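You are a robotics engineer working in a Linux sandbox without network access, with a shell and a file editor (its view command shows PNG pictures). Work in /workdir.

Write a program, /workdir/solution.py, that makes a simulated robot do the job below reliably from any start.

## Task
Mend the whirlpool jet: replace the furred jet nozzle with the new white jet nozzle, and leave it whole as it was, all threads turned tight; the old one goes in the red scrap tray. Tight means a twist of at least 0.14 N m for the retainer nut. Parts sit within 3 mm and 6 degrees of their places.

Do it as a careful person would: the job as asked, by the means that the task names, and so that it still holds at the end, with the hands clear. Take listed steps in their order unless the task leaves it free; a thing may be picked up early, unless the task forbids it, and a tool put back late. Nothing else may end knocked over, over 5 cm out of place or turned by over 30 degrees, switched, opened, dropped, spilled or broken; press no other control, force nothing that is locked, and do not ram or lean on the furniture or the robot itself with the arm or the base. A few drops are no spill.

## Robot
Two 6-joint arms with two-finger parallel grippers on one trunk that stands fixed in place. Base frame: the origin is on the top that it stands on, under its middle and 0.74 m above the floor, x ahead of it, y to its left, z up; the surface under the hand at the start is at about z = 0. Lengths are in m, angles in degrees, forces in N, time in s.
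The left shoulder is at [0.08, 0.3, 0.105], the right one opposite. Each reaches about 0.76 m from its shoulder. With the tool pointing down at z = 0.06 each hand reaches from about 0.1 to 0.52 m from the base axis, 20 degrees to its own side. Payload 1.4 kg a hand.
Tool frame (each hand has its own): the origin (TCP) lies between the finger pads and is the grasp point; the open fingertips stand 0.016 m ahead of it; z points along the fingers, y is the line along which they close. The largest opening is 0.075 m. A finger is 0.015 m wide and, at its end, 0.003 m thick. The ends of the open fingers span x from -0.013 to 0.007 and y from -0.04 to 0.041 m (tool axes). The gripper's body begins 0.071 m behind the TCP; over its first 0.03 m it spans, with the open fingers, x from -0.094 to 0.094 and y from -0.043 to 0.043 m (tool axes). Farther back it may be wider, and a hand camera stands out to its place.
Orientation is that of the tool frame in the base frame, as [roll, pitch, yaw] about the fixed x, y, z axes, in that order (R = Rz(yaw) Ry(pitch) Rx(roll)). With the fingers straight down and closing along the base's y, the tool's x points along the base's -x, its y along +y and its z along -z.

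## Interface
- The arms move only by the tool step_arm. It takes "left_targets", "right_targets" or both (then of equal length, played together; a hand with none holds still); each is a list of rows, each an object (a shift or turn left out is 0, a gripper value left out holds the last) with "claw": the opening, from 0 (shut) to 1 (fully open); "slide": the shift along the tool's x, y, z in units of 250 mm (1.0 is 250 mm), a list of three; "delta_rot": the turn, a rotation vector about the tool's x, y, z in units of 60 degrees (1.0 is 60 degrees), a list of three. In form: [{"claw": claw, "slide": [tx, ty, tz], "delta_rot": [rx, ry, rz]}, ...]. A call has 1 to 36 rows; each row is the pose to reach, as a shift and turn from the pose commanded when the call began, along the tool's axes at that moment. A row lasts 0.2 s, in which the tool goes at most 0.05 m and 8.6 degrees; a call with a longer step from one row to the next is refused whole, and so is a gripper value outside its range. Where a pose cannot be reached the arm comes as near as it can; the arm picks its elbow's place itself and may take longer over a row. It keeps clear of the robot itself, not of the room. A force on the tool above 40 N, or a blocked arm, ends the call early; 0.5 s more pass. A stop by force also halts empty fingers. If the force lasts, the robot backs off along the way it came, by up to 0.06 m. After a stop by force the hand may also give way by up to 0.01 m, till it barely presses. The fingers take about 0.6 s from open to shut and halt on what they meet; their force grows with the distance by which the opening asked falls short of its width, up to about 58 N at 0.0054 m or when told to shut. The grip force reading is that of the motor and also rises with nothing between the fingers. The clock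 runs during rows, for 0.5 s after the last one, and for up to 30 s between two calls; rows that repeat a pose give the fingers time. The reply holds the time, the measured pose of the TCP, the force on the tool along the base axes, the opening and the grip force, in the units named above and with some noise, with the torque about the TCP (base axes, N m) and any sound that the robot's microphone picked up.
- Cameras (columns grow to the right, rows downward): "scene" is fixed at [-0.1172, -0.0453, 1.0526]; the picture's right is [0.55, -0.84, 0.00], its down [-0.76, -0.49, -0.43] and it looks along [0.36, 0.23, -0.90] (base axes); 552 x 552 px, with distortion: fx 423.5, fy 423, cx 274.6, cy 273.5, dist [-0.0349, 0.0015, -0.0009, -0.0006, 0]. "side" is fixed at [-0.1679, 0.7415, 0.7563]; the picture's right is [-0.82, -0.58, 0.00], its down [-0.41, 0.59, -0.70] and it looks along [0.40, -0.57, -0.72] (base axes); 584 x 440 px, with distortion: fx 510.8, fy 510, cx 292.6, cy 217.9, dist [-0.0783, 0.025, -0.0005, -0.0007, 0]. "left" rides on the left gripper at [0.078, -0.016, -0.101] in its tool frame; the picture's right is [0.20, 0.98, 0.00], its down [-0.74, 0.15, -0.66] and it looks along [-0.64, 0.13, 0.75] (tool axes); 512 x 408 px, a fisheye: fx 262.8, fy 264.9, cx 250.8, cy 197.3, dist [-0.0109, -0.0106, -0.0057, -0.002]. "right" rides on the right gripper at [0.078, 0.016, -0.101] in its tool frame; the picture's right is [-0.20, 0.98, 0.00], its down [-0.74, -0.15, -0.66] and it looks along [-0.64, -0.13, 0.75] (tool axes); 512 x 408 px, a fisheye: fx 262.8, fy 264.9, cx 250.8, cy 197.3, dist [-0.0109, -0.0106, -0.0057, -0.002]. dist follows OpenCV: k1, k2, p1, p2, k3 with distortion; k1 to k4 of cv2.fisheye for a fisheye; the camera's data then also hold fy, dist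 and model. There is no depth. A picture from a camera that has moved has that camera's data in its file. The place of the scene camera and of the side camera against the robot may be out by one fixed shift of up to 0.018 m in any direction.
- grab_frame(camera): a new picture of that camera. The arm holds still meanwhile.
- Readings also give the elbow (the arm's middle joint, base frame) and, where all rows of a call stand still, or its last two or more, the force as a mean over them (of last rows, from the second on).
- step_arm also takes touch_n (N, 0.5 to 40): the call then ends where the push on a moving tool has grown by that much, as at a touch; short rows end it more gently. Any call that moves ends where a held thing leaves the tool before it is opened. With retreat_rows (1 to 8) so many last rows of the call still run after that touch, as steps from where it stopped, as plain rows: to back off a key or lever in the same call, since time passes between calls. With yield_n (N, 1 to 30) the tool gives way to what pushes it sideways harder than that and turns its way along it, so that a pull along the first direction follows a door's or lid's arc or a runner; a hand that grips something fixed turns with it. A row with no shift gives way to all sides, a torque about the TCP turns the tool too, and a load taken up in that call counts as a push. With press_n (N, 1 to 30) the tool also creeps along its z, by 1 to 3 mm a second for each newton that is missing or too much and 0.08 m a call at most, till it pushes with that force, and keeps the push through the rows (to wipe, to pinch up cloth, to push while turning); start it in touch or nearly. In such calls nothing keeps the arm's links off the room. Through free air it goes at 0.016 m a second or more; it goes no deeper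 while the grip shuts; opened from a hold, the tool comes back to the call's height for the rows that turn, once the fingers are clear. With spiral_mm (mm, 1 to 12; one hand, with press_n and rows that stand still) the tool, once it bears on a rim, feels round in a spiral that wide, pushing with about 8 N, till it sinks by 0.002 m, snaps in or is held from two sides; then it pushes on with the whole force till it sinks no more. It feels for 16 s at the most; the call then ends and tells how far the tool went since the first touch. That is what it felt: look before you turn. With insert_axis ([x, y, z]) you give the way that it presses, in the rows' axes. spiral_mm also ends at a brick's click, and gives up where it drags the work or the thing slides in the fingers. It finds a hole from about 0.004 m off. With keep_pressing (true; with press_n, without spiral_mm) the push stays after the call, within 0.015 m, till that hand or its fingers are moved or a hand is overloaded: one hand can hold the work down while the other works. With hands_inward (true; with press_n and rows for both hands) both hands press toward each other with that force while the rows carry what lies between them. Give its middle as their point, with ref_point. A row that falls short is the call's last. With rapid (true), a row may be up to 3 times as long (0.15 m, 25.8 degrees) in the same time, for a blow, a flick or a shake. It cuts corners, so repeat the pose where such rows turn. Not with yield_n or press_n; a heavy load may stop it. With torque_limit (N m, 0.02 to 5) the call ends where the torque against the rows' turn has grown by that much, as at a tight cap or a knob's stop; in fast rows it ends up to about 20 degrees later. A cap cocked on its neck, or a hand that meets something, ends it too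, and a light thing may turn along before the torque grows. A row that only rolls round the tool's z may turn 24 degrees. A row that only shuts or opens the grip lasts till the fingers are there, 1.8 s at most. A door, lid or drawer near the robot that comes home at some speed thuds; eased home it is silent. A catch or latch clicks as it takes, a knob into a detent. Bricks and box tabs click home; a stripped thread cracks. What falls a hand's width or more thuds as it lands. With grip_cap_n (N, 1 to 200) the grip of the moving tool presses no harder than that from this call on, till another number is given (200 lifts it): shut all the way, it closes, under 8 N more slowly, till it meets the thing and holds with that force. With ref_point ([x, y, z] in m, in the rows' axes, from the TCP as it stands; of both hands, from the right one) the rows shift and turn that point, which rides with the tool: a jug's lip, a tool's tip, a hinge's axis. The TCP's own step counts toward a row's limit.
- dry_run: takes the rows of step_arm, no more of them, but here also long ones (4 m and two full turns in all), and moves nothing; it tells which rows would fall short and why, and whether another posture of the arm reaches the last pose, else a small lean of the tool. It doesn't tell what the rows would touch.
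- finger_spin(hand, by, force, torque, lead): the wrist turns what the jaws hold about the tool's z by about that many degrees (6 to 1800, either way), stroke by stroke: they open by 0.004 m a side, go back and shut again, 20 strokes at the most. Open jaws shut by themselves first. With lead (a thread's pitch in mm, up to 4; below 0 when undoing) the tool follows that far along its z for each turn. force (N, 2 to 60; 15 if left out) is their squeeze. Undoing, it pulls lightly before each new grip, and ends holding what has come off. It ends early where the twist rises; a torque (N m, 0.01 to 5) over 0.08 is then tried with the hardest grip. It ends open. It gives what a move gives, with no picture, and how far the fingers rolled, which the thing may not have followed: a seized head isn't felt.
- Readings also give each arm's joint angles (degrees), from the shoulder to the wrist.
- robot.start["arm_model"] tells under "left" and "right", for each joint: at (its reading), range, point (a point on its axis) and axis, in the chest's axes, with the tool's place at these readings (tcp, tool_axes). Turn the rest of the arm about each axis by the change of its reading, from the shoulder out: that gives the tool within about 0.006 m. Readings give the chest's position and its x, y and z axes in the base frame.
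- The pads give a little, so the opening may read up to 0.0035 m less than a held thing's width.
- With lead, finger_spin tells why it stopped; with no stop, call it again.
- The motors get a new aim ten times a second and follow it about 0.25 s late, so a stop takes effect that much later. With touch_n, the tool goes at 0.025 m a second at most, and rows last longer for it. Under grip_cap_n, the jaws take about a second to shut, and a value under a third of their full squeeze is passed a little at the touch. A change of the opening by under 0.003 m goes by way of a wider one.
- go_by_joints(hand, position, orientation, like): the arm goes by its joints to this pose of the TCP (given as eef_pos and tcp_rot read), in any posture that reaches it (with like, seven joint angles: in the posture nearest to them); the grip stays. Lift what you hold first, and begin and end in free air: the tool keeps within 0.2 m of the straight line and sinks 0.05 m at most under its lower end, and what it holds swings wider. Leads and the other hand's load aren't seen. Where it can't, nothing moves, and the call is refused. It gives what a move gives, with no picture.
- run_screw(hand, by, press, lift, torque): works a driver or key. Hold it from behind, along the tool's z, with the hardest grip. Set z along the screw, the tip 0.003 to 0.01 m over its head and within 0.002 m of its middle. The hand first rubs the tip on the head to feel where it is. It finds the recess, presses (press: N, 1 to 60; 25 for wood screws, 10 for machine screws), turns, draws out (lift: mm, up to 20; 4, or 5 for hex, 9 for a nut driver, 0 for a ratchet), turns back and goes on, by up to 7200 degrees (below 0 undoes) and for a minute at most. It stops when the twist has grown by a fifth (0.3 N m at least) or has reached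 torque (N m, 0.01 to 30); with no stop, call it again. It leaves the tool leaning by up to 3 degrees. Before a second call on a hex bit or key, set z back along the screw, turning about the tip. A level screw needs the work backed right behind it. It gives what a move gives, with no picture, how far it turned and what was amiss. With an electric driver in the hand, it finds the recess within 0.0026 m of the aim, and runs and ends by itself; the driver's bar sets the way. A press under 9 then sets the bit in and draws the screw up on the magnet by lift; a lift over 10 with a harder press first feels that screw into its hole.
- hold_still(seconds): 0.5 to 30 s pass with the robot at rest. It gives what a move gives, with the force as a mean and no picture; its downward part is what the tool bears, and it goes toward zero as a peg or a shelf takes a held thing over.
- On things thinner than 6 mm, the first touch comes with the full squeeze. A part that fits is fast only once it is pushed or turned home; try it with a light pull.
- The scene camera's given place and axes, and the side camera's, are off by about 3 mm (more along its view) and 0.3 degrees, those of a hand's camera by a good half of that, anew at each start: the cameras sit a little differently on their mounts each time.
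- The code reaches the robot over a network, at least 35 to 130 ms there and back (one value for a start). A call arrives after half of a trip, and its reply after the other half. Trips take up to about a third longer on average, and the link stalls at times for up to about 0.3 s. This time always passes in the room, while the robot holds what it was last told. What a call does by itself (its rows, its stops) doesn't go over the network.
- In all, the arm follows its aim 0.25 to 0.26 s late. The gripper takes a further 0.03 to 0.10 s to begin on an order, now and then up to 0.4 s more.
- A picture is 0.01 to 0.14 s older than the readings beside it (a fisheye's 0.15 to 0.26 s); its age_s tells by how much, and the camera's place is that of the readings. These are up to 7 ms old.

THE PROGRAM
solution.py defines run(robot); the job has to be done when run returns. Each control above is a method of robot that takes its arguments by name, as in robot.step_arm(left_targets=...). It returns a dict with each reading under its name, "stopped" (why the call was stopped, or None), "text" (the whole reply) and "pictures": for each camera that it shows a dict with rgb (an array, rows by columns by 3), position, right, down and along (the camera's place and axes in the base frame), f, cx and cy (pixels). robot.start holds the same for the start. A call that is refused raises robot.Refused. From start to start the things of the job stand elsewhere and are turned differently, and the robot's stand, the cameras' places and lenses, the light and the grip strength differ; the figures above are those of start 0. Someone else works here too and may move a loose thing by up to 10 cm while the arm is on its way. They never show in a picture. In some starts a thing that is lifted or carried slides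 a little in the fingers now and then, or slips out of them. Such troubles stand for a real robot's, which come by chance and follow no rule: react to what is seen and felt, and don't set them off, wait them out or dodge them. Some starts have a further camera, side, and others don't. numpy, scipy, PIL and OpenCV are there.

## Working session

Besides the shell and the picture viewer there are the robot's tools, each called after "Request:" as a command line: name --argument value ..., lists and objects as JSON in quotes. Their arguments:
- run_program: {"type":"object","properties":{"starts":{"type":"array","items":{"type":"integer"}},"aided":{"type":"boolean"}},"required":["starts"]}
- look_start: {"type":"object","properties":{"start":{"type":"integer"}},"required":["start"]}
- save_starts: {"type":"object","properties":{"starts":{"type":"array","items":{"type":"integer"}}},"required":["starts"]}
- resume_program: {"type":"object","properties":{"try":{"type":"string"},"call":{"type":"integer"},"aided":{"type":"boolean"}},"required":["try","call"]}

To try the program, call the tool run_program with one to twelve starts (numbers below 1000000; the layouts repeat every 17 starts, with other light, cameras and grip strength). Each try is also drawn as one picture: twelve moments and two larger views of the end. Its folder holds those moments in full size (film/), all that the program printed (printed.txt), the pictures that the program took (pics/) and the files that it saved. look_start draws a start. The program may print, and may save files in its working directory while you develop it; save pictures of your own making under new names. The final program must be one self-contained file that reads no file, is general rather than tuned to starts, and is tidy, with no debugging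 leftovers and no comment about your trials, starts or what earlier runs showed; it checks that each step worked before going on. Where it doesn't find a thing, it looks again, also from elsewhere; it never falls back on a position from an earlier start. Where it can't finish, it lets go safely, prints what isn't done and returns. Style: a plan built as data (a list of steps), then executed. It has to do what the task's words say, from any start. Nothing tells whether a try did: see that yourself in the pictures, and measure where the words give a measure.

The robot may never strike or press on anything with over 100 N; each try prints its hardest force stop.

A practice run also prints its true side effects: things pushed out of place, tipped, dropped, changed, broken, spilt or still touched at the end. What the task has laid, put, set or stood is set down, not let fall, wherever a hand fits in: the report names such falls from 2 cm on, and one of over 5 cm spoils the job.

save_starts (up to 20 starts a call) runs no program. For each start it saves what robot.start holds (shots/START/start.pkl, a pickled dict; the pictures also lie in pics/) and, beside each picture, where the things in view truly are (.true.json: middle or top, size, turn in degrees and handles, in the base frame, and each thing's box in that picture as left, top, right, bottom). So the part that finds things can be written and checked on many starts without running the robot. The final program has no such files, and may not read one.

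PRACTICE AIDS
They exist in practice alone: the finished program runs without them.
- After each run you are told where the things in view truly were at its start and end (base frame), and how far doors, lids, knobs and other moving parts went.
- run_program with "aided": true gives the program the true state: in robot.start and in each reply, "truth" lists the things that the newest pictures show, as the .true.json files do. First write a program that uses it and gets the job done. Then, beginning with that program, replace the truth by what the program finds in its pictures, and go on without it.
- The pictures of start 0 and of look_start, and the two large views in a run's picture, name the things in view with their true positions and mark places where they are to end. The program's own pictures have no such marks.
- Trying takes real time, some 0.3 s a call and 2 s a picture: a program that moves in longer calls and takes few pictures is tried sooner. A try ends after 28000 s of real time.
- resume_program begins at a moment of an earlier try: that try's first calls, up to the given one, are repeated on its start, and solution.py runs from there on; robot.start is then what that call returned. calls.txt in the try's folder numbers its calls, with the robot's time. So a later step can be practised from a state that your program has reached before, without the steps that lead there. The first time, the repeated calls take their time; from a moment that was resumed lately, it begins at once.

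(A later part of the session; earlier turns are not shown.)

```bash
cd /workdir && cat src/p4_arm.py
```

```text
# ---------------------------------------------------------------- the arm

FINGER = millimetres((15.5, -6.5, 7, 3), (-8, -23, 8, 6.5), (-40, -46, 11, 22), (-62, -82, 11, 26))  # z, x, x, thickness
FINGER_EDGE = np.array(millimetres((7, 6.3, -7.7), (7, 2.3, 14.8), (6, 0, 15), (-6.2, 0, 14.5), (-28, 0, -15)))
PALM = millimetres((-94, 11), (-45, 45), (-100, -66))
WRIST = millimetres((-89, 1), (-45, 45), (-240, -100))
BALL = np.vstack([circle(1, 0, 12)[0], circle(0.7, 0.7, 6)[0], circle(0.7, -0.7, 6)[0], Z, -Z])
PAD = 10 * MM           # the pads hold a part this far ahead of the TCP
FULL_OPENING = 75 * MM
OUT_OF_REACH = 'the arm cannot reach there'


def finger_pieces(opening):
    """The convex pieces of both fingers, as points on their surface."""
    pieces = []
    for side in (-1, 1):
        for near, far in zip(FINGER[:-1], FINGER[1:]):
            pieces.append(np.array([[x, side * (opening / 2 + y), z]
                                    for z, back, front, thickness in np.linspace(near, far, 5)
                                    for x in np.linspace(back, front, 4) for y in (0, thickness)]))
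    return pieces


def finger_outline(opening):
    return joined([polyline((FINGER_EDGE + opening / 2 * Y) * [1, side, 1], 1.5 * MM) for side in (-1, 1)])


def box_points(box):
    return grid(*[np.linspace(low, high, 5) for low, high in box])


class Chain:
    """Kinematics of the six joints of one arm."""

    JOINTS = [0, 1, 3, 4, 5, 6]

    def __init__(self, start, hand):
        model, chest = start['arm_model'][hand], np.array(start['chest position'])
        self.home, self.limits, self.points, self.axes = (
            np.array(model[key], float)[self.JOINTS] for key in ('at', 'range', 'point', 'axis'))
        self.points, self.axes = self.points + chest, unit(self.axes)
        self.tool = frame(model['tcp'] + chest, Rotation.from_matrix(np.array(model['tool_axes']).T).as_matrix())
        self.base = self.points[0] * [1, 1, 0]

    def links(self, joints):
        """The tool's pose, and a point and the direction of each joint's axis."""
        pose, points, axes = np.eye(4), [], []
        for point, axis, angle in zip(self.points, self.axes, joints - self.home):
            points.append(apply(pose, point))
            axes.append(pose[:3, :3] @ axis)
            rotation = turn(axis * angle)
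            pose = pose @ frame(point - rotation @ point, rotation)
        return pose @ self.tool, np.array(points), np.array(axes)

    def pose(self, joints):
        return self.links(joints)[0]

    def corrected(self, offsets, lift):
        """The chain with its joints so far off their readings; where it starts, the tool's place is read rightly."""
        other = copy.copy(self)
        other.home = self.home - offsets
        shift = self.tool[:3, 3] + lift * Z - other.pose(self.home)[:3, 3]
        other.points, other.tool, other.base = self.points + shift, shifted(self.tool, shift), self.base + shift * [1, 1, 0]
        return other

    def solve(self, goal, near=None):
        if near is None:
            near = self.home.copy()
            near[0] += self.axes[0, 2] * wrapped(heading(goal[:3, 3] - self.base) - heading(self.tool[:3, 3] - self.base))
        joints = np.array(near, float)
        for _ in range(50):
            pose, points, axes = self.links(joints)
            jacobian = np.r_[np.cross(axes, pose[:3, 3] - points).T, axes.T]
            miss = difference(pose, goal) * np.repeat([MM, np.pi / 180], 3)
            step = np.degrees(np.linalg.solve(jacobian.T @ jacobian + 1e-6 * np.eye(6), jacobian.T @ miss))
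            joints += step / max(1, abs(step).max() / 20)
            if abs(step).max() < 1e-3:
                break
        return joints


class Arm:
    """One arm: its moves, with the joints' friction and the errors of their readings allowed for."""

    FRICTION = np.array([0.18, 0.8, 0.88, 0.38, 0.6, 0.6])     # by about so much a joint stays short of its aim
    SLOWNESS = np.array([0, 0, 0, 0.8, 0.8, 0.8])               # by so many rows the wrist trails the other joints
    FINEST = np.array([0.09, 0.15, 0.08, 0.3, 0.35, 0.6])        # smaller corrections of a joint are not tried
    REST = 4                                                    # rows that the joints need to come to rest
    LIMIT_MARGIN = 2.5
    MOST_ROWS = 24

    def __init__(self, robot, hand):
        self.robot, self.hand = robot, hand
        self.chain = Chain(robot.start, hand)   # as the robot reckons it
        self.actual = self.chain                # as the hand's camera shows it
        self.base = self.chain.base
        self.joints = self.chain.home
        self.friction, self.sag = self.FRICTION.copy(), np.zeros(6)
        self.sounds = []
        self.read(robot.start)
        self.aim = self.joints.copy()
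        self.opening = FULL_OPENING
        self.mount = self.given_mount = inverse(self.pose) @ View.given_pose(robot.start['pictures'][hand])

    def read(self, reply):
        self.reply = reply
        rotation = Rotation.from_euler('xyz', reply[self.hand + '_tcp_rot'], degrees=True).as_matrix()
        self.joints = self.chain.solve(frame(reply[self.hand + '_eef_pos'], rotation), self.joints)
        self.width = reply[self.hand + '_grip_width']
        self.sounds += [reply['heard']] if reply.get('heard') else []

    @property
    def pose(self):
        return self.actual.pose(self.joints)

    @property
    def twist(self):
        return self.reply[self.hand + '_torque'][2]

    def bearing(self, place):
        return heading(place - self.actual.base)

    def leeway(self, joints):
        """How far the joints are from the nearest of their stops."""
        low, high = self.chain.limits.T
        return np.minimum(joints - low, high - joints).min()

    def within_reach(self, pose):
        joints = self.actual.solve(pose)
        return self.leeway(joints) > self.LIMIT_MARGIN and abs(difference(self.actual.pose(joints), pose)).max() < 0.5

    def eased(self, pose):
        """The pose, leaned as far as it takes to keep the wrist off its stop."""
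        for _ in range(6):
            joints = self.actual.solve(pose)
            excess = joints[3] - (self.chain.limits[3, 1] - self.LIMIT_MARGIN - 0.5)
            if excess < 0.1:
                break
            axis = self.actual.links(joints)[2][3]
            pose = frame(pose[:3, 3], turn(-0.7 * excess * axis) @ pose[:3, :3])
        return pose

    def rows(self, path):
        back = inverse(self.chain.pose(self.aim))
        steps = [back @ self.chain.pose(joints) for joints in path]
        return [{'claw': self.opening / FULL_OPENING, 'slide': (step[:3, 3] / 0.25).tolist(),
                 'delta_rot': (turn_of(step) / 60).tolist()} for step in steps]

    def keeps_off_itself(self, *poses):
        """Can the arm go from each of these poses to the next without meeting the robot?"""
        stations = [self.actual.solve(pose) for pose in poses]
        path = [stations[0]] + [joints for a, b in zip(stations[:-1], stations[1:]) for joints in np.linspace(a, b, 7)[1:]]
        lead_in = np.linspace(self.aim, stations[0], 5)[1:-1]
        text = self.robot.dry_run(**{self.hand + '_targets': self.rows([*lead_in, *path])})['text']
        short = re.search(r'fall short: row ([\d, ]+)', text)
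        return not short or max(map(int, re.findall(r'\d+', short[1]))) <= len(lead_in)

    def can_take(self, pose, rise, margin):
        """Can the tool take this pose, coming down from so far above, and stray from it toward the robot by a margin?"""
        above = self.eased(shifted(pose, rise * Z))
        astray = [shifted(pose, margin * (unit((middle - pose[:3, 3]) * [1, 1, 0]) - Z)) for middle in (0, self.base)]
        return self.within_reach(pose) and self.within_reach(above) and self.keeps_off_itself(above, pose, *astray)

    def play(self, path, **options):
        """Aim the joints along a path. Returns why the robot stopped early, if it did."""
        low, high = self.chain.limits.T
        fine = [self.aim]
        for joints in np.clip(path, low + 1.5, high - 1.5):
            step = difference(self.chain.pose(fine[-1]), self.chain.pose(joints))
            fine += list(np.linspace(fine[-1], joints, 2 + int(max(length(step[:3]) / 45, length(step[3:]) / 8.2)))[1:])
        for piece in np.array_split(fine[1:], -(-(len(fine) - 1) // self.MOST_ROWS)):
            self.read(self.robot.step_arm(**{self.hand + '_targets': self.rows(piece)}, **options))
            stopped = self.reply['stopped'] or ('out of reach' in self.reply['text'] and OUT_OF_REACH)
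            if stopped:
                self.aim = self.joints.copy()
                return stopped
            self.aim = piece[-1]
        return None

    def follow(self, path, free=True, rest=True, **options):
        """Take the joints along a path, each aimed ahead by what holds it back."""
        if self.leeway(path[-1]) < 0:
            return OUT_OF_REACH
        before = self.joints
        steps = np.diff([before, *path], axis=0)
        sides = np.sign(steps) * (abs(steps) * len(path) > self.FINEST)
        aims = path + sides * self.friction + self.sag
        stopped = self.play([*(aims + steps * self.SLOWNESS), *[aims[-1]] * (self.REST if rest else 1)], **options)
        if free and rest and not stopped:
            self.learn_friction(sides[-1], (self.joints - before) * sides[-1])
        return stopped

    def learn_friction(self, sides, ways):
        """Joints that have moved freely show how far they stay short of their aims."""
        error = (self.aim - self.joints - sides * self.friction - self.sag) * (sides != 0)
        astray = (abs(error) > 0.7) & (ways > 0.2)
        self.aim = self.aim - error * astray
        error = np.clip(error, -0.4, 0.4) * (~astray & (ways < 3))
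        self.sag = np.clip(self.sag + 0.25 * error, -0.8, 0.8)
        self.friction = np.clip(self.friction + 0.12 * error * sides, 0.5 * self.FRICTION, 1.6 * self.FRICTION)

    def through(self, poses, **options):
        """Take the tool through these poses. A wrist joint that would hardly move stays, and the others make up for it."""
        path = [self.joints]
        for pose in poses:
            path.append(self.actual.solve(pose, path[-1]))
        drift = np.array(path[1:]) - self.joints
        idle = (abs(drift).max(0) < self.FINEST) & (np.arange(6) >= 3)
        levers = self.levers()
        drift[:, :3] += np.linalg.solve(levers[:, :3], levers[:, idle] @ drift[:, idle].T).T
        return self.follow(self.joints + drift * ~idle, **options)

    def levers(self):
        """How far the tool goes for one degree of each joint."""
        pose, points, axes = self.actual.links(self.joints)
        return np.radians(np.cross(axes, pose[:3, 3] - points).T)

    def line(self, goal, pace=25 * MM, **options):
        """Go straight to a pose, by pace in each row."""
        now = self.pose
        way = difference(now, goal)
        count = 1 + int(max(length(way[:3]) * MM / pace, length(way[3:]) / 7))
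        return self.through([frame(now[:3, 3] + share * way[:3] * MM, turn(share * way[3:]) @ now[:3, :3])
                             for share in np.arange(1, count + 1) / count], **options)

    def swing(self, goal, pace):
        """Go to a pose with all joints turning evenly."""
        target, way = self.actual.solve(goal), difference(self.pose, goal)
        count = 1 + int(max(length(way[:3]) * MM / pace, abs(target - self.joints).max() / 7, length(way[3:]) / 7))
        return self.follow(np.linspace(self.joints, target, count + 1)[1:])

    def settle(self, goal, tolerance, tries=3):
        """Correct the tool's pose till it is that close to the goal; its height counts less."""
        for _ in range(tries):
            miss = difference(self.pose, goal)
            if length(miss[:3] * [1, 1, 0.5]) * MM < tolerance and length(miss[3:5]) < 0.8:
                break
            self.through([goal])

    def relax(self):
        """Stop pushing on what the hand touches."""
        self.play([self.joints + self.sag] * 2)

    def set_fingers(self, opening, rows=3, **options):
        self.opening = opening
        self.play([self.aim] * rows, **options)

    def surface(self, opening):
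        """Points on the hand, in the tool's frame."""
        camera = self.mount[:3, 3] + box_points([(-16 * MM, 16 * MM)] * 3)[::4]
        stalk = np.linspace(self.mount[:3, 3], [0, 0, -0.11], 5)
        return np.vstack([*finger_pieces(opening), box_points(PALM), box_points(WRIST), camera, stalk])

    def motor(self, pose):
        """Points on the wrist's motor, which stands out from the hand away from the arm's base."""
        wrist = apply(pose, np.mean(WRIST, axis=1))
        outward = unit((wrist - self.base) * [1, 1, 0])
        return np.vstack([wrist + reach * outward + 35 * MM * BALL for reach in (55 * MM, 100 * MM)])

    def look(self):
        """A picture of the hand's camera, with the hand masked."""
        picture = self.robot.grab_frame(camera=self.hand)['pictures'][self.hand]
        self.joints = self.chain.solve(View.given_pose(picture) @ inverse(self.given_mount), self.joints)
        view, pose = View(picture, self.pose @ self.mount), self.pose
        for piece in [*finger_pieces(self.width), box_points(PALM), box_points(WRIST)]:
            view.hide(apply(pose, piece), 4)
        return view

    def hide_in(self, view):
        """Mask this arm in a picture of a fixed camera."""
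        pose, points, _ = self.chain.links(self.chain.solve(self.pose, self.joints))
        knuckles = [self.base, *points[1:4], apply(pose, np.mean(WRIST, axis=1))]
        for a, b in zip(knuckles[:-1], knuckles[1:]):
            view.hide(np.vstack([a + 45 * MM * BALL, b + 45 * MM * BALL]), 1)
        view.hide(apply(pose, self.surface(self.width)), 2)
        view.hide(self.motor(pose), 1)

    def find_fingers(self, view):
        """How far the fingers show from where the camera's mount puts them, in the tool's frame; None if unclear."""
        bare = View(view.lens, self.mount)
        outline = finger_outline(FULL_OPENING)
        shifts = grid(span(5 * MM, 0.5 * MM), span(5 * MM, 0.5 * MM), span(4 * MM, MM))
        rough = frame(shifts[bare.edge_scores(*outline, shifts).argmax()])
        pose, share = bare.fit(lambda eye: outline, rough, np.array([2, 2, 2, 0.2, 0.2, 0.2]))
        return pose[:3, 3] if share > 0.7 else None
```

```bash
cd /workdir && cat src/p5_job.py
```

```text
# ---------------------------------------------------------------- knowing where things are

ROOMY = 18 * MM             # more clearance than this is no better
CRAMPED = -5 * MM           # the hand's shape is taken generously, but less clearance than this will not do
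SURVEY_HEIGHT = 0.16
ELBOW_ROOM = 0.19           # this far from its base the arm can turn its hand any way
REACH = 0.52
YAWS = np.arange(-120, 121, 10)
FOOT_HALF, FOOT_TOP = np.array([36, 100]) * MM, 8 * MM      # the plate on which an arm stands
BENCH = grid(np.arange(0.0, 0.52, 4 * MM), np.arange(-0.6, 0.6, 4 * MM), [0.0])


class Workplace:
    """The robot at the bench: what it knows of the things there, and how it looks and moves among them."""

    def __init__(self, robot):
        self.robot = robot
        self.arms = [Arm(robot, hand) for hand in ('left', 'right')]
        self.scene_shift = np.zeros(3)      # how far the scene camera is from its given place
        self.overview = []                  # the pictures from which the table is mapped
        self.table = Table([])
        self.walls = []
        self.jet = None                     # the middle of the plate's top, as last seen
        self.level_jet = None               # the same, over all the survey's views
        self.tray = None
        self.fitted = [FURRED, NUT, RING]   # the parts on the jet
        self.places = {}                    # the poses of the loose parts
        self.held = None
        self.in_hand = None                 # the held part's pose in the tool's frame

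    # ---- obstacles

    def stack(self):
        middle = self.jet[:3, 3]
        return [Block.round(middle, BOSS_RADIUS, PLATE_TOP + BOSS_HEIGHT)] + [
            Block.round(middle, part.radius, PLATE_TOP + part.seat + part.height) for part in self.fitted]

    def things(self, without=()):
        """What is known to stand on the table."""
        blocks = [Block(frame(arm.base), FOOT_HALF, FOOT_TOP) for arm in self.arms]
        if self.jet is not None:
            blocks += [Block(self.jet, PLATE_HALF, PLATE_TOP), Block(self.jet, BOARD_HALF, BOARD_TOP), *self.stack()]
        if self.tray is not None and 'tray' not in without:
            blocks.append(Block(self.tray, TRAY_HALF, TRAY_RIM))
        for part, pose in self.places.items():
            if part not in without:
                hull = apply(pose, part.hull)
                blocks.append(Block.round(hull.mean(0), length((hull - hull.mean(0))[:, :2]).max(), hull[:, 2].max()))
        return blocks

    def blocks(self, without=()):
        mast = [Block.round(np.zeros(3), 30 * MM, 1.0), Block.round(np.zeros(3), 52 * MM, 50 * MM)]
        shoulders = [Block.round(arm.base, 45 * MM, 0.05 if 'shoulders' in without else 0.2) for arm in self.arms]
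        return self.things(without) + mast + shoulders + self.walls

    def map_table(self):
        self.table = Table([self.without_things(view) for view in self.overview])

    def map_wall(self):
        """Beyond the table's side there may be a wall."""
        side = self.table.side(self.arm.base[1])
        self.walls = [Block(frame((side + np.sign(side)) * Y), np.ones(2), 1.0)]

    def body(self, opening=None):
        """Points on the hand and on what it holds, in the tool's frame."""
        points = self.arm.surface(self.arm.width if opening is None else opening)
        return points if self.held is None else np.vstack([points, apply(self.in_hand, self.held.hull[::3])])

    def room(self, tools, body, without=()):
        """For each pose of the tool, the least distance from the hand to an obstacle; what is unknown counts less."""
        points = np.array([np.vstack([apply(tool, body), self.arm.motor(tool)]) for tool in tools])
        known = np.min([block.distance(points).min(-1) for block in self.blocks(without)], axis=0)
        unknown = self.table.distance(points).min(-1)
        return np.minimum(known, np.where(unknown < 0, 0.3 * unknown, unknown) + 3 * MM)

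    def in_sight(self, eye, part, pose):
        """The share of the part that no other thing hides from the eye."""
        marks = apply(pose, part.hull[::5]) + 2 * MM * Z
        rays = marks[:, None] + np.linspace(0.04, 0.7, 24)[:, None] * (eye - marks)[:, None]
        return np.mean(np.min([block.distance(rays).min(-1) for block in self.things([part, 'tray'])], axis=0) > 0)

    # ---- moving

    def choose(self, tools, merits, body, without=(), rise=0.0):
        """Which of these poses of the tool is best, counting the room round the hand there and on its way up?"""
        room = np.min([self.room([shifted(tool, lift * Z) for tool in tools], body, without)
                       for lift in np.linspace(0, rise, 1 + int(rise / (25 * MM)))], axis=0)
        ranked = [index for index in np.argsort(-(merits + np.minimum(room, ROOMY))) if room[index] > CRAMPED]
        for margin in (12 * MM, 0):
            for index in ranked:
                if self.arm.can_take(tools[index], rise, margin):
                    return index
        raise Trouble('the hand has no room there')

    def travel(self, goal, pace=25 * MM):
        """Up as far as needed, across, and down to a pose."""
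        arm = self.arm
        goal = arm.eased(goal)
        stations = self.route([arm.pose, goal])
        if not arm.keeps_off_itself(*stations):
            stations = self.route([arm.pose, self.outward(arm.pose), self.outward(goal), goal])
        if stations[0][2, 3] - arm.pose[2, 3] > 3 * MM:
            self.expect(arm.line(stations[0], pace))
        for station in stations[1:]:
            self.expect(arm.swing(station, pace))
        if stations[-1][2, 3] - goal[2, 3] > 3 * MM:
            self.expect(arm.line(goal, pace))

    def outward(self, pose):
        """The pose moved away from the arm's base and the mast to where the hand can turn freely."""
        for middle in (np.zeros(3), self.arm.base):
            away = (pose[:3, 3] - middle) * [1, 1, 0]
            pose = shifted(pose, max(0, ELBOW_ROOM - length(away)) * unit(away))
        return pose

    def route(self, poses):
        """The poses raised to the least common height at which the way between them is clear."""
        arm, body, routes = self.arm, self.body(), []
        lowest = max(pose[2, 3] for pose in poses)
        for height in np.arange(lowest, max(lowest + MM, 0.25), 8 * MM):
            stations = [arm.eased(shifted(pose, (height - pose[2, 3]) * Z)) for pose in poses]
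            joints = [arm.actual.solve(pose) for pose in stations]
            tools = [arm.actual.pose(step) for a, b in zip(joints[:-1], joints[1:]) for step in np.linspace(a, b, 16)]
            over_table = min(apply(tool, body)[:, 2].min() for tool in tools)
            room = min(self.room(tools, body, ['shoulders']).min(), over_table - 32 * MM, 10 * MM)
            routes.append((room - 0.02 * height, stations))
            if room >= 10 * MM:
                break
        return max(routes, key=lambda route: route[0])[1]

    def expect(self, stopped):
        """Check that a move ran to its end and that nothing was lost on the way."""
        if self.held is not None and self.arm.width < self.held.width - 6 * MM:
            part, self.held = self.held, None
            if part not in self.fitted:
                self.places[part] = frame((self.arm.pose @ self.in_hand)[:3, 3] * [1, 1, 0])
            raise Trouble(f'the {part.name} slipped out of the fingers')
        if stopped:
            raise Trouble(stopped)

    def rise(self, height, pace=12 * MM):
        self.expect(self.arm.line(self.arm.eased(shifted(self.arm.pose, height * Z)), pace))

    # ---- looking

    def look(self):
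        """A picture of the hand's camera in which the hand and what it holds are masked."""
        view = self.arm.look()
        if self.held is not None:
            self.see_held(view)
            view.hide(apply(self.arm.pose @ self.in_hand, self.held.hull), 4)
        return view

    def look_at(self, place, heights, part=WHITE, near=None):
        """Take the hand's camera to where it would show a part at this place, if it can with the tool turned as in near."""
        arm = self.arm
        near = arm.pose if near is None else near
        tools = [frame(place * [1, 1, 0] + height * Z, downward(arm.bearing(place) + yaw)) @ frame(back * X)
                 for yaw in YAWS[::2] for back in (0, -30 * MM, 35 * MM) for height in heights]
        merits = np.array([0.03 * self.in_sight(apply(tool, arm.mount[:3, 3]), part, frame(place)) - 0.05 * tool[2, 3]
                           - 5e-5 * length(difference(tool, near)[3:]) - 0.05 * length(tool[:2, 3] - place[:2])
                           for tool in tools])
        if self.held is None:
            arm.opening = FULL_OPENING
        tools = [arm.eased(tool) for tool in tools]
        self.travel(tools[self.choose(tools, merits, self.body(arm.opening or None))])
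        return self.look()

    def look_about(self, start):
        """Pairs of pictures, the hand's and the scene camera's, that cover the table outward from a place."""
        places = patch(start * [1, 1, 0], 2 * REACH, 0.14)
        reach = length(places - self.arm.base)
        places = places[(reach > 0.1) & (reach < REACH - 0.05) & (places[:, 0] > 0.03)
                        & (self.table.read(self.table.to_beyond, places) > 0)]
        for place in sorted(places, key=lambda place: length(place - start))[:12]:
            with suppress(Trouble):
                yield [self.look_at(place, (0.13, 0.16)), self.look_from_above()]

    def look_from_above(self, pictures=None):
        picture = (pictures or self.robot.grab_frame(camera='scene')['pictures'])['scene']
        view = View(picture, shifted(View.given_pose(picture), self.scene_shift))
        for arm in self.arms:
            arm.hide_in(view)
        return view

    def without_things(self, view, without=()):
        masked = view.copy()
        for block in self.things(without):
            masked.hide(block.hull, 2)
        return masked

    def see_held(self, view):
        """Take the held part's pose from a picture; it may have slid or pivoted between the pads."""
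        fits = []
        for angle in (0, -10, 10, -20, 20, -30, 30):
            pivot = frame(PAD * Z, turn(angle * Y)) @ frame(-PAD * Z)
            fits.append(fit_part(view, self.held, self.arm.pose @ pivot @ self.in_hand, (10 * MM, MM, 10 * MM),
                                 (4, 0.6, 4, 0.6, 4)))
            if fits[0][1] > 0.6:
                break
        pose, share = max(fits, key=lambda fit: fit[1])
        if share > 0.45:
            self.in_hand = inverse(self.arm.pose) @ pose

    def see_jet(self, view):
        """Take the jet's pose from a picture of the hand's camera."""
        masked = view.copy()
        for block in self.stack():
            masked.hide(block.hull)
        fits = [fit_plate(masked, self.jet)]
        if fits[0][1] < 0.7:
            fits.append(find_plate(masked, self.jet[:3, 3]))
        pose, share = max(fits, key=lambda fit: fit[1])
        if share < 0.55:
            raise Trouble('the jet does not show clearly')
        self.jet = pose

    def on_jet(self, height, yaw=0.0, jet=None):
        """A frame on the jet's axis, at this height over the plate and turned by yaw from the arm's bearing."""
        jet = self.jet if jet is None else jet
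        return frame(apply(jet, height * Z), aligning(Z, jet[:3, 2]) @ turn((self.arm.bearing(jet[:3, 3]) + yaw) * Z))

    def see_fitted(self, view, part):
        """How far (mm) the part stands above its seat, how far off the axis (mm) and how tilted; None if not there."""
        seat = self.on_jet(part.seat)
        pose, share = fit_part(view, part, shifted(seat, 3 * MM * Z), (3 * MM, 3 * MM, 6 * MM), (1, 1, 4, 1.5, 1.5))
        miss = inverse(seat) @ pose
        sight = apply(inverse(seat), view.eye) - miss[:3, 3]
        foot = miss[:3, 3] - sight * (miss[:2, 3] @ sight[:2]) / (sight[:2] @ sight[:2])
        return (foot[2] / MM, length(foot[:2]) / MM, angle_between(miss[:3, 2], Z)) if share > 0.4 else None

    def see_tray(self, views):
        fits = [find_rectangle(view, view.red, TRAY_HALF, 0.7 * TRAY_RIM, BENCH) for view in views]
        pose, score = max(fits, key=lambda fit: fit[1])
        if score > 0.6:
            self.tray = pose
        return score > 0.6

    def possible(self, part, places):
        """Those of the places at which the part can stand: on the table and not inside another thing."""
        aside = np.min([block.distance(places + 10 * MM * Z) for block in self.blocks([part, 'tray'])], axis=0)
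        return places[np.minimum(aside, self.table.read(self.table.to_beyond, places)) > 0.2 * part.radius]

    def likely_places(self, part, views):
        """Places where the part may stand, the likeliest first."""
        places = self.possible(part, patch(self.arm.base, REACH, 2.5 * MM))
        sightings, maps = [], []
        for view in views:
            view = self.without_things(view, [part, 'tray'])
            near = view.overlooks(places)
            scores = np.zeros(len(places))
            scores[near] = part_scores(view, part, np.eye(3), places[near])
            maps.append((view, scores.copy()))
            for _ in range(3):
                if scores.max() > 0.3:
                    sightings.append(places[scores.argmax()])
                    scores[length(places - sightings[-1]) < 25 * MM] = 0
        merits = []
        for place in sightings:
            close = length(places - place) < 12 * MM
            votes = [scores[close].max() for view, scores in maps
                     if view.sees(place + part.hull).mean() > 0.8 and view.overlooks(place)]
            merits.append((sum(votes) + 0.35) / (len(votes) + 1))
        ranked = []
        for index in np.argsort(-np.array(merits)):
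            if merits[index] > 0.35 and all(length(sightings[index] - place) > 25 * MM for place in ranked):
                ranked.append(sightings[index])
        return ranked

    def see_loose(self, view, part, reach):
        """Find the part within reach of its last known place."""
        guess = self.places[part]
        if self.in_sight(view.eye, part, guess) < 1:
            view = view.copy()
            view.hide(Block(self.jet, PLATE_HALF, PLATE_TOP).hull, 2)
        places = self.possible(part, patch(guess[:3, 3], reach, 1.5 * MM))
        scores = part_scores(view, part, guess[:3, :3], places, 2)
        if scores.max(initial=0) < 0.3:
            return False
        pose, share = fit_part(view, part, frame(places[scores.argmax()], guess[:3, :3]), (3 * MM, 3 * MM, 3 * MM),
                               (4, 4, 2.5, 1, 1))
        if share > 0.5:
            self.places[part] = frame(pose[:3, 3], guess[:3, :3])
        return share > 0.5
```

```bash
cd /workdir && cat src/p6_steps.py
```

```text
# ---------------------------------------------------------------- the steps

ATTEMPTS = 3                # at each step
STROKE = 95                 # the hand turns the nut from so far on one side to so far on the other
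PITCH = 2.1 * MM
SNUG, TIGHT = 0.13, 0.42    # N m; the second is a reading, which includes the wrist's friction


def grip_pose(part, lean=0.0):
    """The tool's pose in the frame of the part that it holds."""
    return frame(part.grasp * Z, turn(lean * Y) @ downward(0)) @ frame(-PAD * Z)


class Job(Workplace):
    """The steps of the job. Each checks its own result and raises Trouble if it may have to be done again."""

    # ---- survey

    def take(self, arm):
        self.arm = arm
        self.map_table()

    def glimpse(self, arm, swing):
        """A picture of the scene camera, taken while this arm is swung toward the middle."""
        self.take(arm)
        bearing = -swing * np.sign(arm.base[1])
        self.travel(frame(arm.base + turn(bearing * Z) @ (ELBOW_ROOM * X) + SURVEY_HEIGHT * Z, downward(bearing)))
        view = self.look_from_above()
        self.travel(arm.chain.tool)
        return view

    def jet_is_at(self, guess):
        """Look closely with the nearer hand."""
        self.take(min(self.arms, key=lambda arm: length(arm.base - guess[:3, 3])))
        view = self.look_at(guess[:3, 3], [SURVEY_HEIGHT])
        masked = view.copy()
        masked.hide(apply(guess, RING.hull), 0)
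        pose, share = find_plate(masked, guess[:3, 3])
        if share > 0.55 and fit_part(view, RING, pose, (3 * MM,) * 3, (2, 2, 2, 1, 1))[1] > 0.4:
            self.jet = pose
            self.map_table()
        else:
            self.travel(self.arm.chain.tool)
        return self.jet is not None

    def find_jet(self):
        self.overview, doubtful = [self.look_from_above(self.robot.start['pictures'])], []
        for view in chain(self.overview[:], (self.glimpse(arm, swing) for swing in (40, 65) for arm in self.arms)):
            self.overview = [view]
            guess, score = find_rectangle(view, view.pale, PLATE_HALF, PLATE_TOP, BENCH)
            if score < 0.75:
                doubtful.append((score, guess))
            elif self.jet_is_at(guess):
                return
        if not any(self.jet_is_at(guess) for _, guess in sorted(doubtful, key=lambda fit: -fit[0])):
            raise Trouble('the jet was not found')

    def survey(self):
        """Look at the jet from several sides: that tells the arm's own errors and shows the table round about."""
        arm, shots, pictures = self.arm, [], self.overview[-1:]
        middle = self.jet[:3, 3] * [1, 1, 0]
        outward = unit(middle - arm.base)
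        for yaw, shift, height in [(85, 0, 0.15), (0, 0.02, 0.16), (-85, 0, 0.15), (-40, 0, 0.13), (40, 0, 0.13)]:
            self.travel(frame(middle + shift * outward + height * Z, downward(arm.bearing(middle) + yaw)))
            view = arm.look()
            with suppress(Trouble):
                self.see_jet(view)
                shots.append((view, arm.joints, inverse(view.pose) @ self.jet))
            if abs(yaw) > 60:
                pictures.append(self.look_from_above())
        if len(shots) < 4:
            raise Trouble('the jet does not show clearly')
        self.calibrate(shots)
        for view, joints, _ in shots:
            view.pose = arm.actual.pose(joints) @ arm.mount
        places = patch(self.jet[:3, 3], 40 * MM, 2 * MM)
        pose, score = max((find_rectangle(view, view.pale, PLATE_HALF, PLATE_TOP, places) for view in pictures),
                          key=lambda fit: fit[1])
        if score > 0.5:
            self.scene_shift += self.jet[:3, 3] - pose[:3, 3]
            for view in pictures:
                view.pose = shifted(view.pose, self.jet[:3, 3] - pose[:3, 3])
        self.overview = [shot[0] for shot in shots] + pictures
        self.see_tray(self.overview)
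        self.map_table()
        self.map_wall()

    def calibrate(self, shots):
        """Find the camera's mount and the joints' offsets with which all pictures show the jet level and at one place."""
        arm = self.arm
        shifts = [shift for shift in (arm.find_fingers(view) for view, *_ in shots) if shift is not None]
        if shifts:
            arm.mount = shifted(arm.mount, -np.median(shifts, axis=0))

        def unpacked(guess):
            return arm.chain.corrected(guess[:6], guess[6] * MM), frame([*guess[7:9] * MM, PLATE_TOP], turn(guess[9] * Z))

        def misses(guess):
            actual, jet = unpacked(guess)
            off = np.array([difference(jet, actual.pose(joints) @ arm.mount @ seen) for _, joints, seen in shots])
            off[:, 5] = wrapped(off[:, 5], 180)
            return np.r_[(off / [1, 1, 0.6, 0.4, 0.4, 0.4]).ravel(), guess[:7] / [0.3, 0.7, 1.5, 3, 3, 3, 3]]

        start = np.r_[np.zeros(7), self.jet[:2, 3] / MM, heading(self.jet[:3, 0])]
        arm.actual, self.jet = unpacked(least_squares(misses, start, loss='soft_l1').x)
        self.level_jet = self.jet

    def find_tray(self):
        if self.tray is None and not any(self.see_tray(views) for views in self.look_about(self.jet[:3, 3])):
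            raise Trouble('the tray was not found')

    def find_spare(self, part):
        self.locate(part, [self.overview])
        self.map_table()

    # ---- gripping and letting go

    def close_on(self, part, pose):
        """Shut the fingers on the part, which has this pose."""
        self.arm.set_fingers(0.0, 5, grip_cap_n=part.squeeze)
        if abs(self.arm.width - part.width) > 3.5 * MM:
            self.arm.set_fingers(part.opening)
            raise Trouble(f'the fingers did not close on the {part.name}')
        self.held, self.in_hand = part, inverse(self.arm.pose) @ pose

    def grasp(self, part, pose, grip):
        """Lower the open fingers round the part and shut them."""
        self.expect(self.arm.line(pose @ grip, 6 * MM))
        if difference(pose @ grip, self.arm.pose)[2] > 6:
            raise Trouble(f'the fingers do not get round the {part.name}')
        self.arm.settle(pose @ grip, MM)
        self.close_on(part, pose)

    def let_go(self):
        part, self.held = self.held, None
        self.arm.relax()
        self.arm.set_fingers(part.opening)

    def lower(self, goal, most=14 * MM):
        """Lower the held part toward where the tool has this pose, till it bears. Returns how far above it stops."""
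        arm = self.arm
        aim = arm.pose[2, 3] - goal[2, 3]
        while True:
            aim = max(aim - 5 * MM, -most)
            self.expect(arm.line(shifted(goal, aim * Z), 2.5 * MM, free=False))
            above = arm.pose[2, 3] - goal[2, 3]
            if above - aim > 2.8 * MM or aim <= -most:
                return above

    # ---- taking the jet apart

    def grip_fitted(self, part, yaw=0.0):
        arm = self.arm
        arm.opening = part.opening
        clear = part.seat + part.height - part.grasp + 14 * MM
        self.travel(self.on_jet(clear, yaw) @ grip_pose(part))
        view = self.look()
        self.see_jet(view)
        seen = self.see_fitted(view, part)
        rise = np.clip(seen[0] * MM, 0, 10 * MM) if seen and part == NUT else 0
        self.grasp(part, self.on_jet(part.seat + rise, yaw), grip_pose(part))

    def lift_off(self, part):
        """Draw the held part up off the jet."""
        below = [other for other in self.fitted if other != part]
        top = max([BOSS_HEIGHT] + [other.seat + other.height for other in below])
        goal = self.on_jet(top + 12 * MM, heading((self.arm.pose @ self.in_hand)[:3, 0]) - self.arm.bearing(self.jet[:3, 3]))
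        self.expect(self.arm.line(goal @ inverse(self.in_hand), 4 * MM))
        self.fitted = below

    def pull_off(self, part):
        if part in self.fitted:
            self.grip_fitted(part)
            self.lift_off(part)

    def stroke(self, start, end, foot, climb, step=6.5, **options):
        """Turn the tool about the jet's axis, from yaw to yaw, as if it held the nut with its foot that high."""
        shares = np.linspace(0, 1, 2 + int(abs(end - start) / step))[1:]
        return self.arm.through([self.on_jet(foot + share * climb, start + share * (end - start), self.level_jet)
                                 @ grip_pose(NUT) for share in shares], **options)

    def nut_pose(self):
        """Yaw and height over the plate of a nut in the hand's usual grip."""
        pose = self.arm.pose @ inverse(grip_pose(NUT))
        return wrapped(heading(pose[:3, 0]) - self.arm.bearing(self.level_jet[:3, 3])), pose[2, 3] - PLATE_TOP

    def regrip(self, yaw, foot):
        arm = self.arm
        self.let_go()
        self.expect(self.stroke(self.nut_pose()[0], yaw, foot, 0, 7.5))
        pose = self.on_jet(foot, yaw, self.level_jet)
        arm.settle(pose @ grip_pose(NUT), 1.5 * MM, 2)
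        self.close_on(NUT, pose)

    def unscrew(self, part):
        if part not in self.fitted:
            return
        self.grip_fitted(part, -STROKE)
        foot, climb = self.nut_pose()[1], PITCH * 2 * STROKE / 360
        for _ in range(14):
            self.expect(self.stroke(self.nut_pose()[0], STROKE, self.nut_pose()[1], climb, free=False))
            before = self.arm.pose
            self.expect(self.arm.line(shifted(before, 7 * MM * Z), 4 * MM, free=False))
            if self.arm.pose[2, 3] - before[2, 3] > 4.5 * MM:
                self.lift_off(part)
                return
            foot = min(foot + climb, part.seat + 8 * MM)
            self.regrip(-STROKE, foot)
        raise Trouble('the nut does not come off')

    # ---- loose parts

    def hover(self, part, options, merits, without=()):
        """Hold the part over the best of these poses. Returns that pose and a picture."""
        tools = [pose @ inverse(self.in_hand) for pose in options]
        pose = options[self.choose(tools, merits, self.arm.surface(part.opening), without, 0.08)]
        self.travel(shifted(pose, 32 * MM * Z) @ inverse(self.in_hand))
        return pose, self.look()

    def set_down(self, part, pose):
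        """Stand the held part in the pose below it. Returns a picture of it there."""
        arm = self.arm
        self.expect(arm.line(shifted(pose, 6 * MM * Z) @ inverse(self.in_hand), 8 * MM))
        if self.lower(pose @ inverse(self.in_hand)) > 6 * MM:
            raise Trouble(f'something is in the way of the {part.name}')
        self.places[part] = frame((arm.pose @ self.in_hand)[:3, 3] * [1, 1, 0] + pose[2, 3] * Z)
        self.let_go()
        self.rise(part.height + 15 * MM)
        view = self.look()
        if self.see_loose(view, part, 15 * MM):
            return view
        self.locate(part)
        return self.look()

    def spots(self):
        """Bare places on the table, and how good each is for parking a part."""
        spots = patch(self.jet[:3, 3] * [1, 1, 0], 0.28, 12 * MM)
        reach = length(spots - self.arm.base)
        room = np.minimum(self.table.read(self.table.to_doubtful, spots) + 15 * MM,
                          np.min([block.distance(spots) for block in self.blocks()], axis=0))
        merits = (np.minimum(room, 75 * MM) - 0.06 * length(spots - self.jet[:3, 3])
                  - np.maximum(0, 0.17 - reach) - 0.3 * np.maximum(0, reach - 0.32)
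                  - 0.5 * np.maximum(0, 0.19 - length(spots))
                  - 0.4 * np.maximum(0, 0.1 - self.table.read(self.table.to_beyond, spots)))
        best = [index for index in np.argsort(-merits) if room[index] > 45 * MM][:40]
        return spots[best], merits[best]

    def put_aside(self, part):
        self.fetch(part)
        spots, merits = self.spots()
        if not len(spots):
            raise Trouble('there is no room on the table')
        yaws = np.arange(-60, 61, 30)
        options = [frame(spot, turn((self.arm.bearing(spot) + yaw) * Z)) for spot in spots for yaw in yaws]
        self.set_down(part, self.hover(part, options, (merits[:, None] - 5e-5 * abs(yaws)).ravel())[0])

    def scrap(self, part):
        self.fetch(part)
        ways = grid(YAWS, [0, -20, 20])
        for _ in range(4):
            self.find_tray()
            if not self.see_tray([self.look_at(self.tray[:3, 3], (0.12, 0.15)), self.look_from_above()]):
                self.tray = None
                continue
            places = apply(self.tray, ways[:, 1:] * MM * Y) * [1, 1, 0] + TRAY_FLOOR * Z
            options = [frame(place, turn((self.arm.bearing(place) + yaw) * Z)) for place, yaw in zip(places, ways[:, 0])]
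            pose, view = self.hover(part, options, -abs(ways) @ [5e-5, 1e-4], ['tray'])
            if in_tray(view, pose[:3, 3]):
                break
        else:
            raise Trouble('the tray does not show clearly')
        if not in_tray(self.set_down(part, pose), self.places[part][:3, 3]):
            raise Trouble(f'the {part.name} is not in the tray')

    def plan_grip(self, part):
        """The part's pose, turned about its axis to suit the hand, and the tool's pose in its frame."""
        arm, place = self.arm, self.places[part][:3, 3]
        ways = grid(YAWS, [0, -12, 12, -24, 24])
        poses = [frame(place, turn((arm.bearing(place) + yaw) * Z)) for yaw, _ in ways]
        tools = [pose @ grip_pose(part, lean) for pose, (_, lean) in zip(poses, ways)]
        sight = [self.in_sight(apply(tool, arm.mount[:3, 3]) + 20 * MM * Z, part, poses[0]) for tool in tools]
        best = self.choose(tools, 0.006 * np.array(sight) - abs(ways) @ [3e-5, 2e-4], arm.surface(part.opening), [part], 0.06)
        return poses[best], grip_pose(part, ways[best, 1])

    def confirm(self, part):
        """Look closely whether the part stands at or near its supposed place."""
        for _ in range(2):
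            near = None
            with suppress(Trouble):
                near = np.matmul(*self.plan_grip(part))
            view = self.look_at(self.places[part][:3, 3], (0.085, 0.11, 0.14), part, near)
            if self.see_loose(view, part, 20 * MM):
                return True
            if not self.see_loose(view, part, 0.13):
                break
        return False

    def locate(self, part, pictures=()):
        """Make sure of a loose part's place; if it is not where it was, look about for it."""
        with suppress(Trouble):
            if part in self.places and self.confirm(part):
                return
        refuted = []
        last = self.places.pop(part, self.jet)[:3, 3]
        for views in chain(pictures, self.look_about(last)):
            for place in self.likely_places(part, views)[:3]:
                if all(length(place - other) > 20 * MM for other in refuted):
                    self.places[part] = frame(place)
                    with suppress(Trouble):
                        if self.confirm(part):
                            return
                    refuted.append(place)
                    del self.places[part]
        raise Trouble(f'the {part.name} was not found')

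    def approach(self, part):
        """Take the open fingers to just over the part, after it if it is moved. Returns its pose and the grip."""
        arm = self.arm
        for _ in range(4):
            self.locate(part)
            pose, grip = self.plan_grip(part)
            over = (part.height - part.grasp + 16 * MM) * Z
            arm.opening = part.opening
            self.travel(shifted(pose @ grip, over), 15 * MM)
            view = self.look()
            if self.see_loose(view, part, 10 * MM) or self.in_sight(view.eye, part, pose) < 0.7:
                if length(self.places[part][:2, 3] - pose[:2, 3]) < 6 * MM:
                    pose = frame(self.places[part][:3, 3], pose[:3, :3])
                    arm.settle(shifted(pose @ grip, over), 2 * MM, 2)
                    return pose, grip
        raise Trouble(f'the {part.name} does not stay in its place')

    def fetch(self, part):
        """Have the part in the hand."""
        if self.held != part:
            self.grasp(part, *self.approach(part))
            del self.places[part]
            self.rise(30 * MM, 8 * MM)

    # ---- putting the jet together

    def line_up(self, height, yaw):
        """Bring the held part down onto the jet's axis in short steps, looking before each, till its foot is that high."""
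        for _ in range(3):
            for above in (9 * MM, 4 * MM, 0):
                self.expect(self.arm.line(self.on_jet(height + above, yaw) @ inverse(self.in_hand), 3 * MM))
                self.see_jet(self.look())
            miss = difference(self.arm.pose @ self.in_hand, self.on_jet(height, yaw))
            if length(miss[:2]) < 1.2 and length(miss[3:5]) < 1.5:
                break

    def grip_is_true(self):
        miss = difference(inverse(grip_pose(self.held)), self.in_hand)
        return length(miss[3:5]) < 7 and abs(miss[0]) < 7 and abs(miss[2]) < 7

    def bring(self, part, yaw):
        """Hold the part over the jet. If it sits askew in the fingers, set it down and take it anew."""
        top = max([BOSS_HEIGHT] + [other.seat + other.height for other in self.fitted])
        for _ in range(ATTEMPTS):
            self.fetch(part)
            if self.grip_is_true():
                self.travel(self.on_jet(top + 14 * MM, yaw) @ inverse(self.in_hand))
                self.see_jet(self.look())
                if self.grip_is_true():
                    return
            self.put_aside(part)
        raise Trouble(f'the {part.name} does not stay straight in the fingers')

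    def insert(self, part, yaw, entry, depth, slack):
        """Carry the part over the jet and lower it, from where it enters, till its foot is down to about this depth."""
        for aside in (0 * X, X, -X, Y, -Y):
            self.bring(part, yaw)
            self.line_up(entry + 3 * MM, yaw)
            self.arm.sounds.clear()
            if self.lower(self.on_jet(depth, yaw) @ frame(1.5 * MM * aside) @ inverse(self.in_hand), 5 * MM) < slack:
                self.fitted.append(part)
                return
            self.arm.relax()
            self.rise(16 * MM, 4 * MM)
        raise Trouble(f'the {part.name} does not go into its place')

    def sits(self, part):
        """Look, from several sides if need be, whether the part sits in its place."""
        self.rise(max(0.115 - self.arm.pose[2, 3], 20 * MM))
        for yaw in (None, -50, 50):
            if yaw:
                self.travel(frame(self.jet[:3, 3] * [1, 1, 0] + 0.12 * Z, downward(self.arm.bearing(self.jet[:3, 3]) + yaw)))
            view = self.look()
            self.see_jet(view)
            seen = self.see_fitted(view, part)
            if seen and np.all(np.array(seen) < [1.8, 2.5, 5]):
                return True
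        return False

    def seat(self, part):
        self.pull_off(part)
        self.insert(part, 0, BOSS_HEIGHT, part.seat, 4 * MM)
        self.let_go()
        if not self.sits(part):
            raise Trouble(f'the {part.name} does not sit in its place')

    def tighten(self):
        """Turn the nut on slowly. True once it stands against the full twist."""
        yaw, height = self.nut_pose()
        if not self.stroke(yaw, yaw - 30, height, 0, 1.2, free=False, torque_limit=2 * SNUG):
            return False
        yaw, height = self.nut_pose()
        for step in np.arange(1, 14) * 1.5:
            self.expect(self.stroke(yaw - step, yaw - step, height, 0, free=False))
            if self.arm.twist > TIGHT:
                return True
        return False

    def screw_on(self, part):
        self.unscrew(part)
        self.insert(part, STROKE, BOSS_HEIGHT + 8 * MM, part.seat + 6 * MM, 5 * MM)
        foot, sink = part.seat + 6.5 * MM, PITCH * 2 * STROKE / 360
        for _ in range(14):
            yaw, height = self.nut_pose()
            if self.stroke(yaw, -STROKE, height - 3 * MM, -sink, free=False, torque_limit=SNUG):
                if self.nut_pose()[0] < 45 - STROKE:
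                    self.regrip(20, foot)
                if self.tighten():
                    break
            else:
                foot = max(foot - sink, part.seat)
            self.regrip(STROKE, foot)
        else:
            raise Trouble(f'the {part.name} does not get tight')
        self.let_go()
        if not self.sits(part):
            raise Trouble(f'the {part.name} is tight but not home')

    def snap_on(self, part):
        arm = self.arm
        self.pull_off(part)
        self.insert(part, 0, NUT.seat + NUT.height, 3 * MM, 5 * MM)
        home = self.on_jet(part.seat) @ inverse(self.in_hand)
        for depth in np.arange(8, 29, 4) * MM:
            if not arm.sounds:
                self.expect(arm.through([shifted(home, -depth * Z)] * 2, free=False))
        snapped = bool(arm.sounds)
        self.let_go()
        if not (snapped and self.sits(part)):
            raise Trouble(f'the {part.name} has not snapped home')

    # ---- after trouble, and at the end

    def back_off(self):
        """Get the hand out of whatever it was doing."""
        if self.held in self.fitted:
            self.let_go()
        self.arm.relax()
        self.arm.line(self.arm.eased(shifted(self.arm.pose, max(0, 0.135 - self.arm.pose[2, 3]) * Z)), 12 * MM)

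    def give_up(self):
        """Free the hand: set what it holds down on a bare spot, or else on whatever is below it."""
        for _ in range(ATTEMPTS):
            if self.held is not None:
                with suppress(Trouble, self.robot.Refused):
                    self.put_aside(self.held)
                self.back_off()
        if self.held is not None:
            with suppress(Trouble, self.robot.Refused):
                self.lower(shifted(self.arm.pose, -(self.arm.pose @ self.in_hand)[2, 3] * Z))
            self.let_go()
        with suppress(Trouble, self.robot.Refused):
            self.stand_clear()

    def stand_clear(self):
        self.arm.opening = FULL_OPENING
        self.rise(max(0, SURVEY_HEIGHT - self.arm.pose[2, 3]))


# ---------------------------------------------------------------- the plan

PLAN = [
    ('find the jet', Job.find_jet),
    ('survey the bench', Job.survey),
    ('find the scrap tray', Job.find_tray),
    ('find the white nozzle', Job.find_spare, WHITE),
    ('pull the trim ring off', Job.pull_off, RING),
    ('put the trim ring aside', Job.put_aside, RING),
    ('unscrew the retainer nut', Job.unscrew, NUT),
    ('put the retainer nut aside', Job.put_aside, NUT),
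    ('take the furred nozzle out', Job.pull_off, FURRED),
    ('put the furred nozzle in the scrap tray', Job.scrap, FURRED),
    ('seat the white nozzle', Job.seat, WHITE),
    ('screw the retainer nut on tight', Job.screw_on, NUT),
    ('snap the trim ring on', Job.snap_on, RING),
    ('stand clear', Job.stand_clear),
]


def attempt(job, title, step, *parts):
    for _ in range(ATTEMPTS):
        try:
            step(job, *parts)
            return True
        except (Trouble, job.robot.Refused) as trouble:
            print(f'{title}: {trouble}')
            job.back_off()
    return False


def run(robot):
    job = Job(robot)
    for index, entry in enumerate(PLAN):
        if not attempt(job, *entry):
            job.give_up()
            print('not done: ' + '; '.join(title for title, *_ in PLAN[index:]))
            return
```

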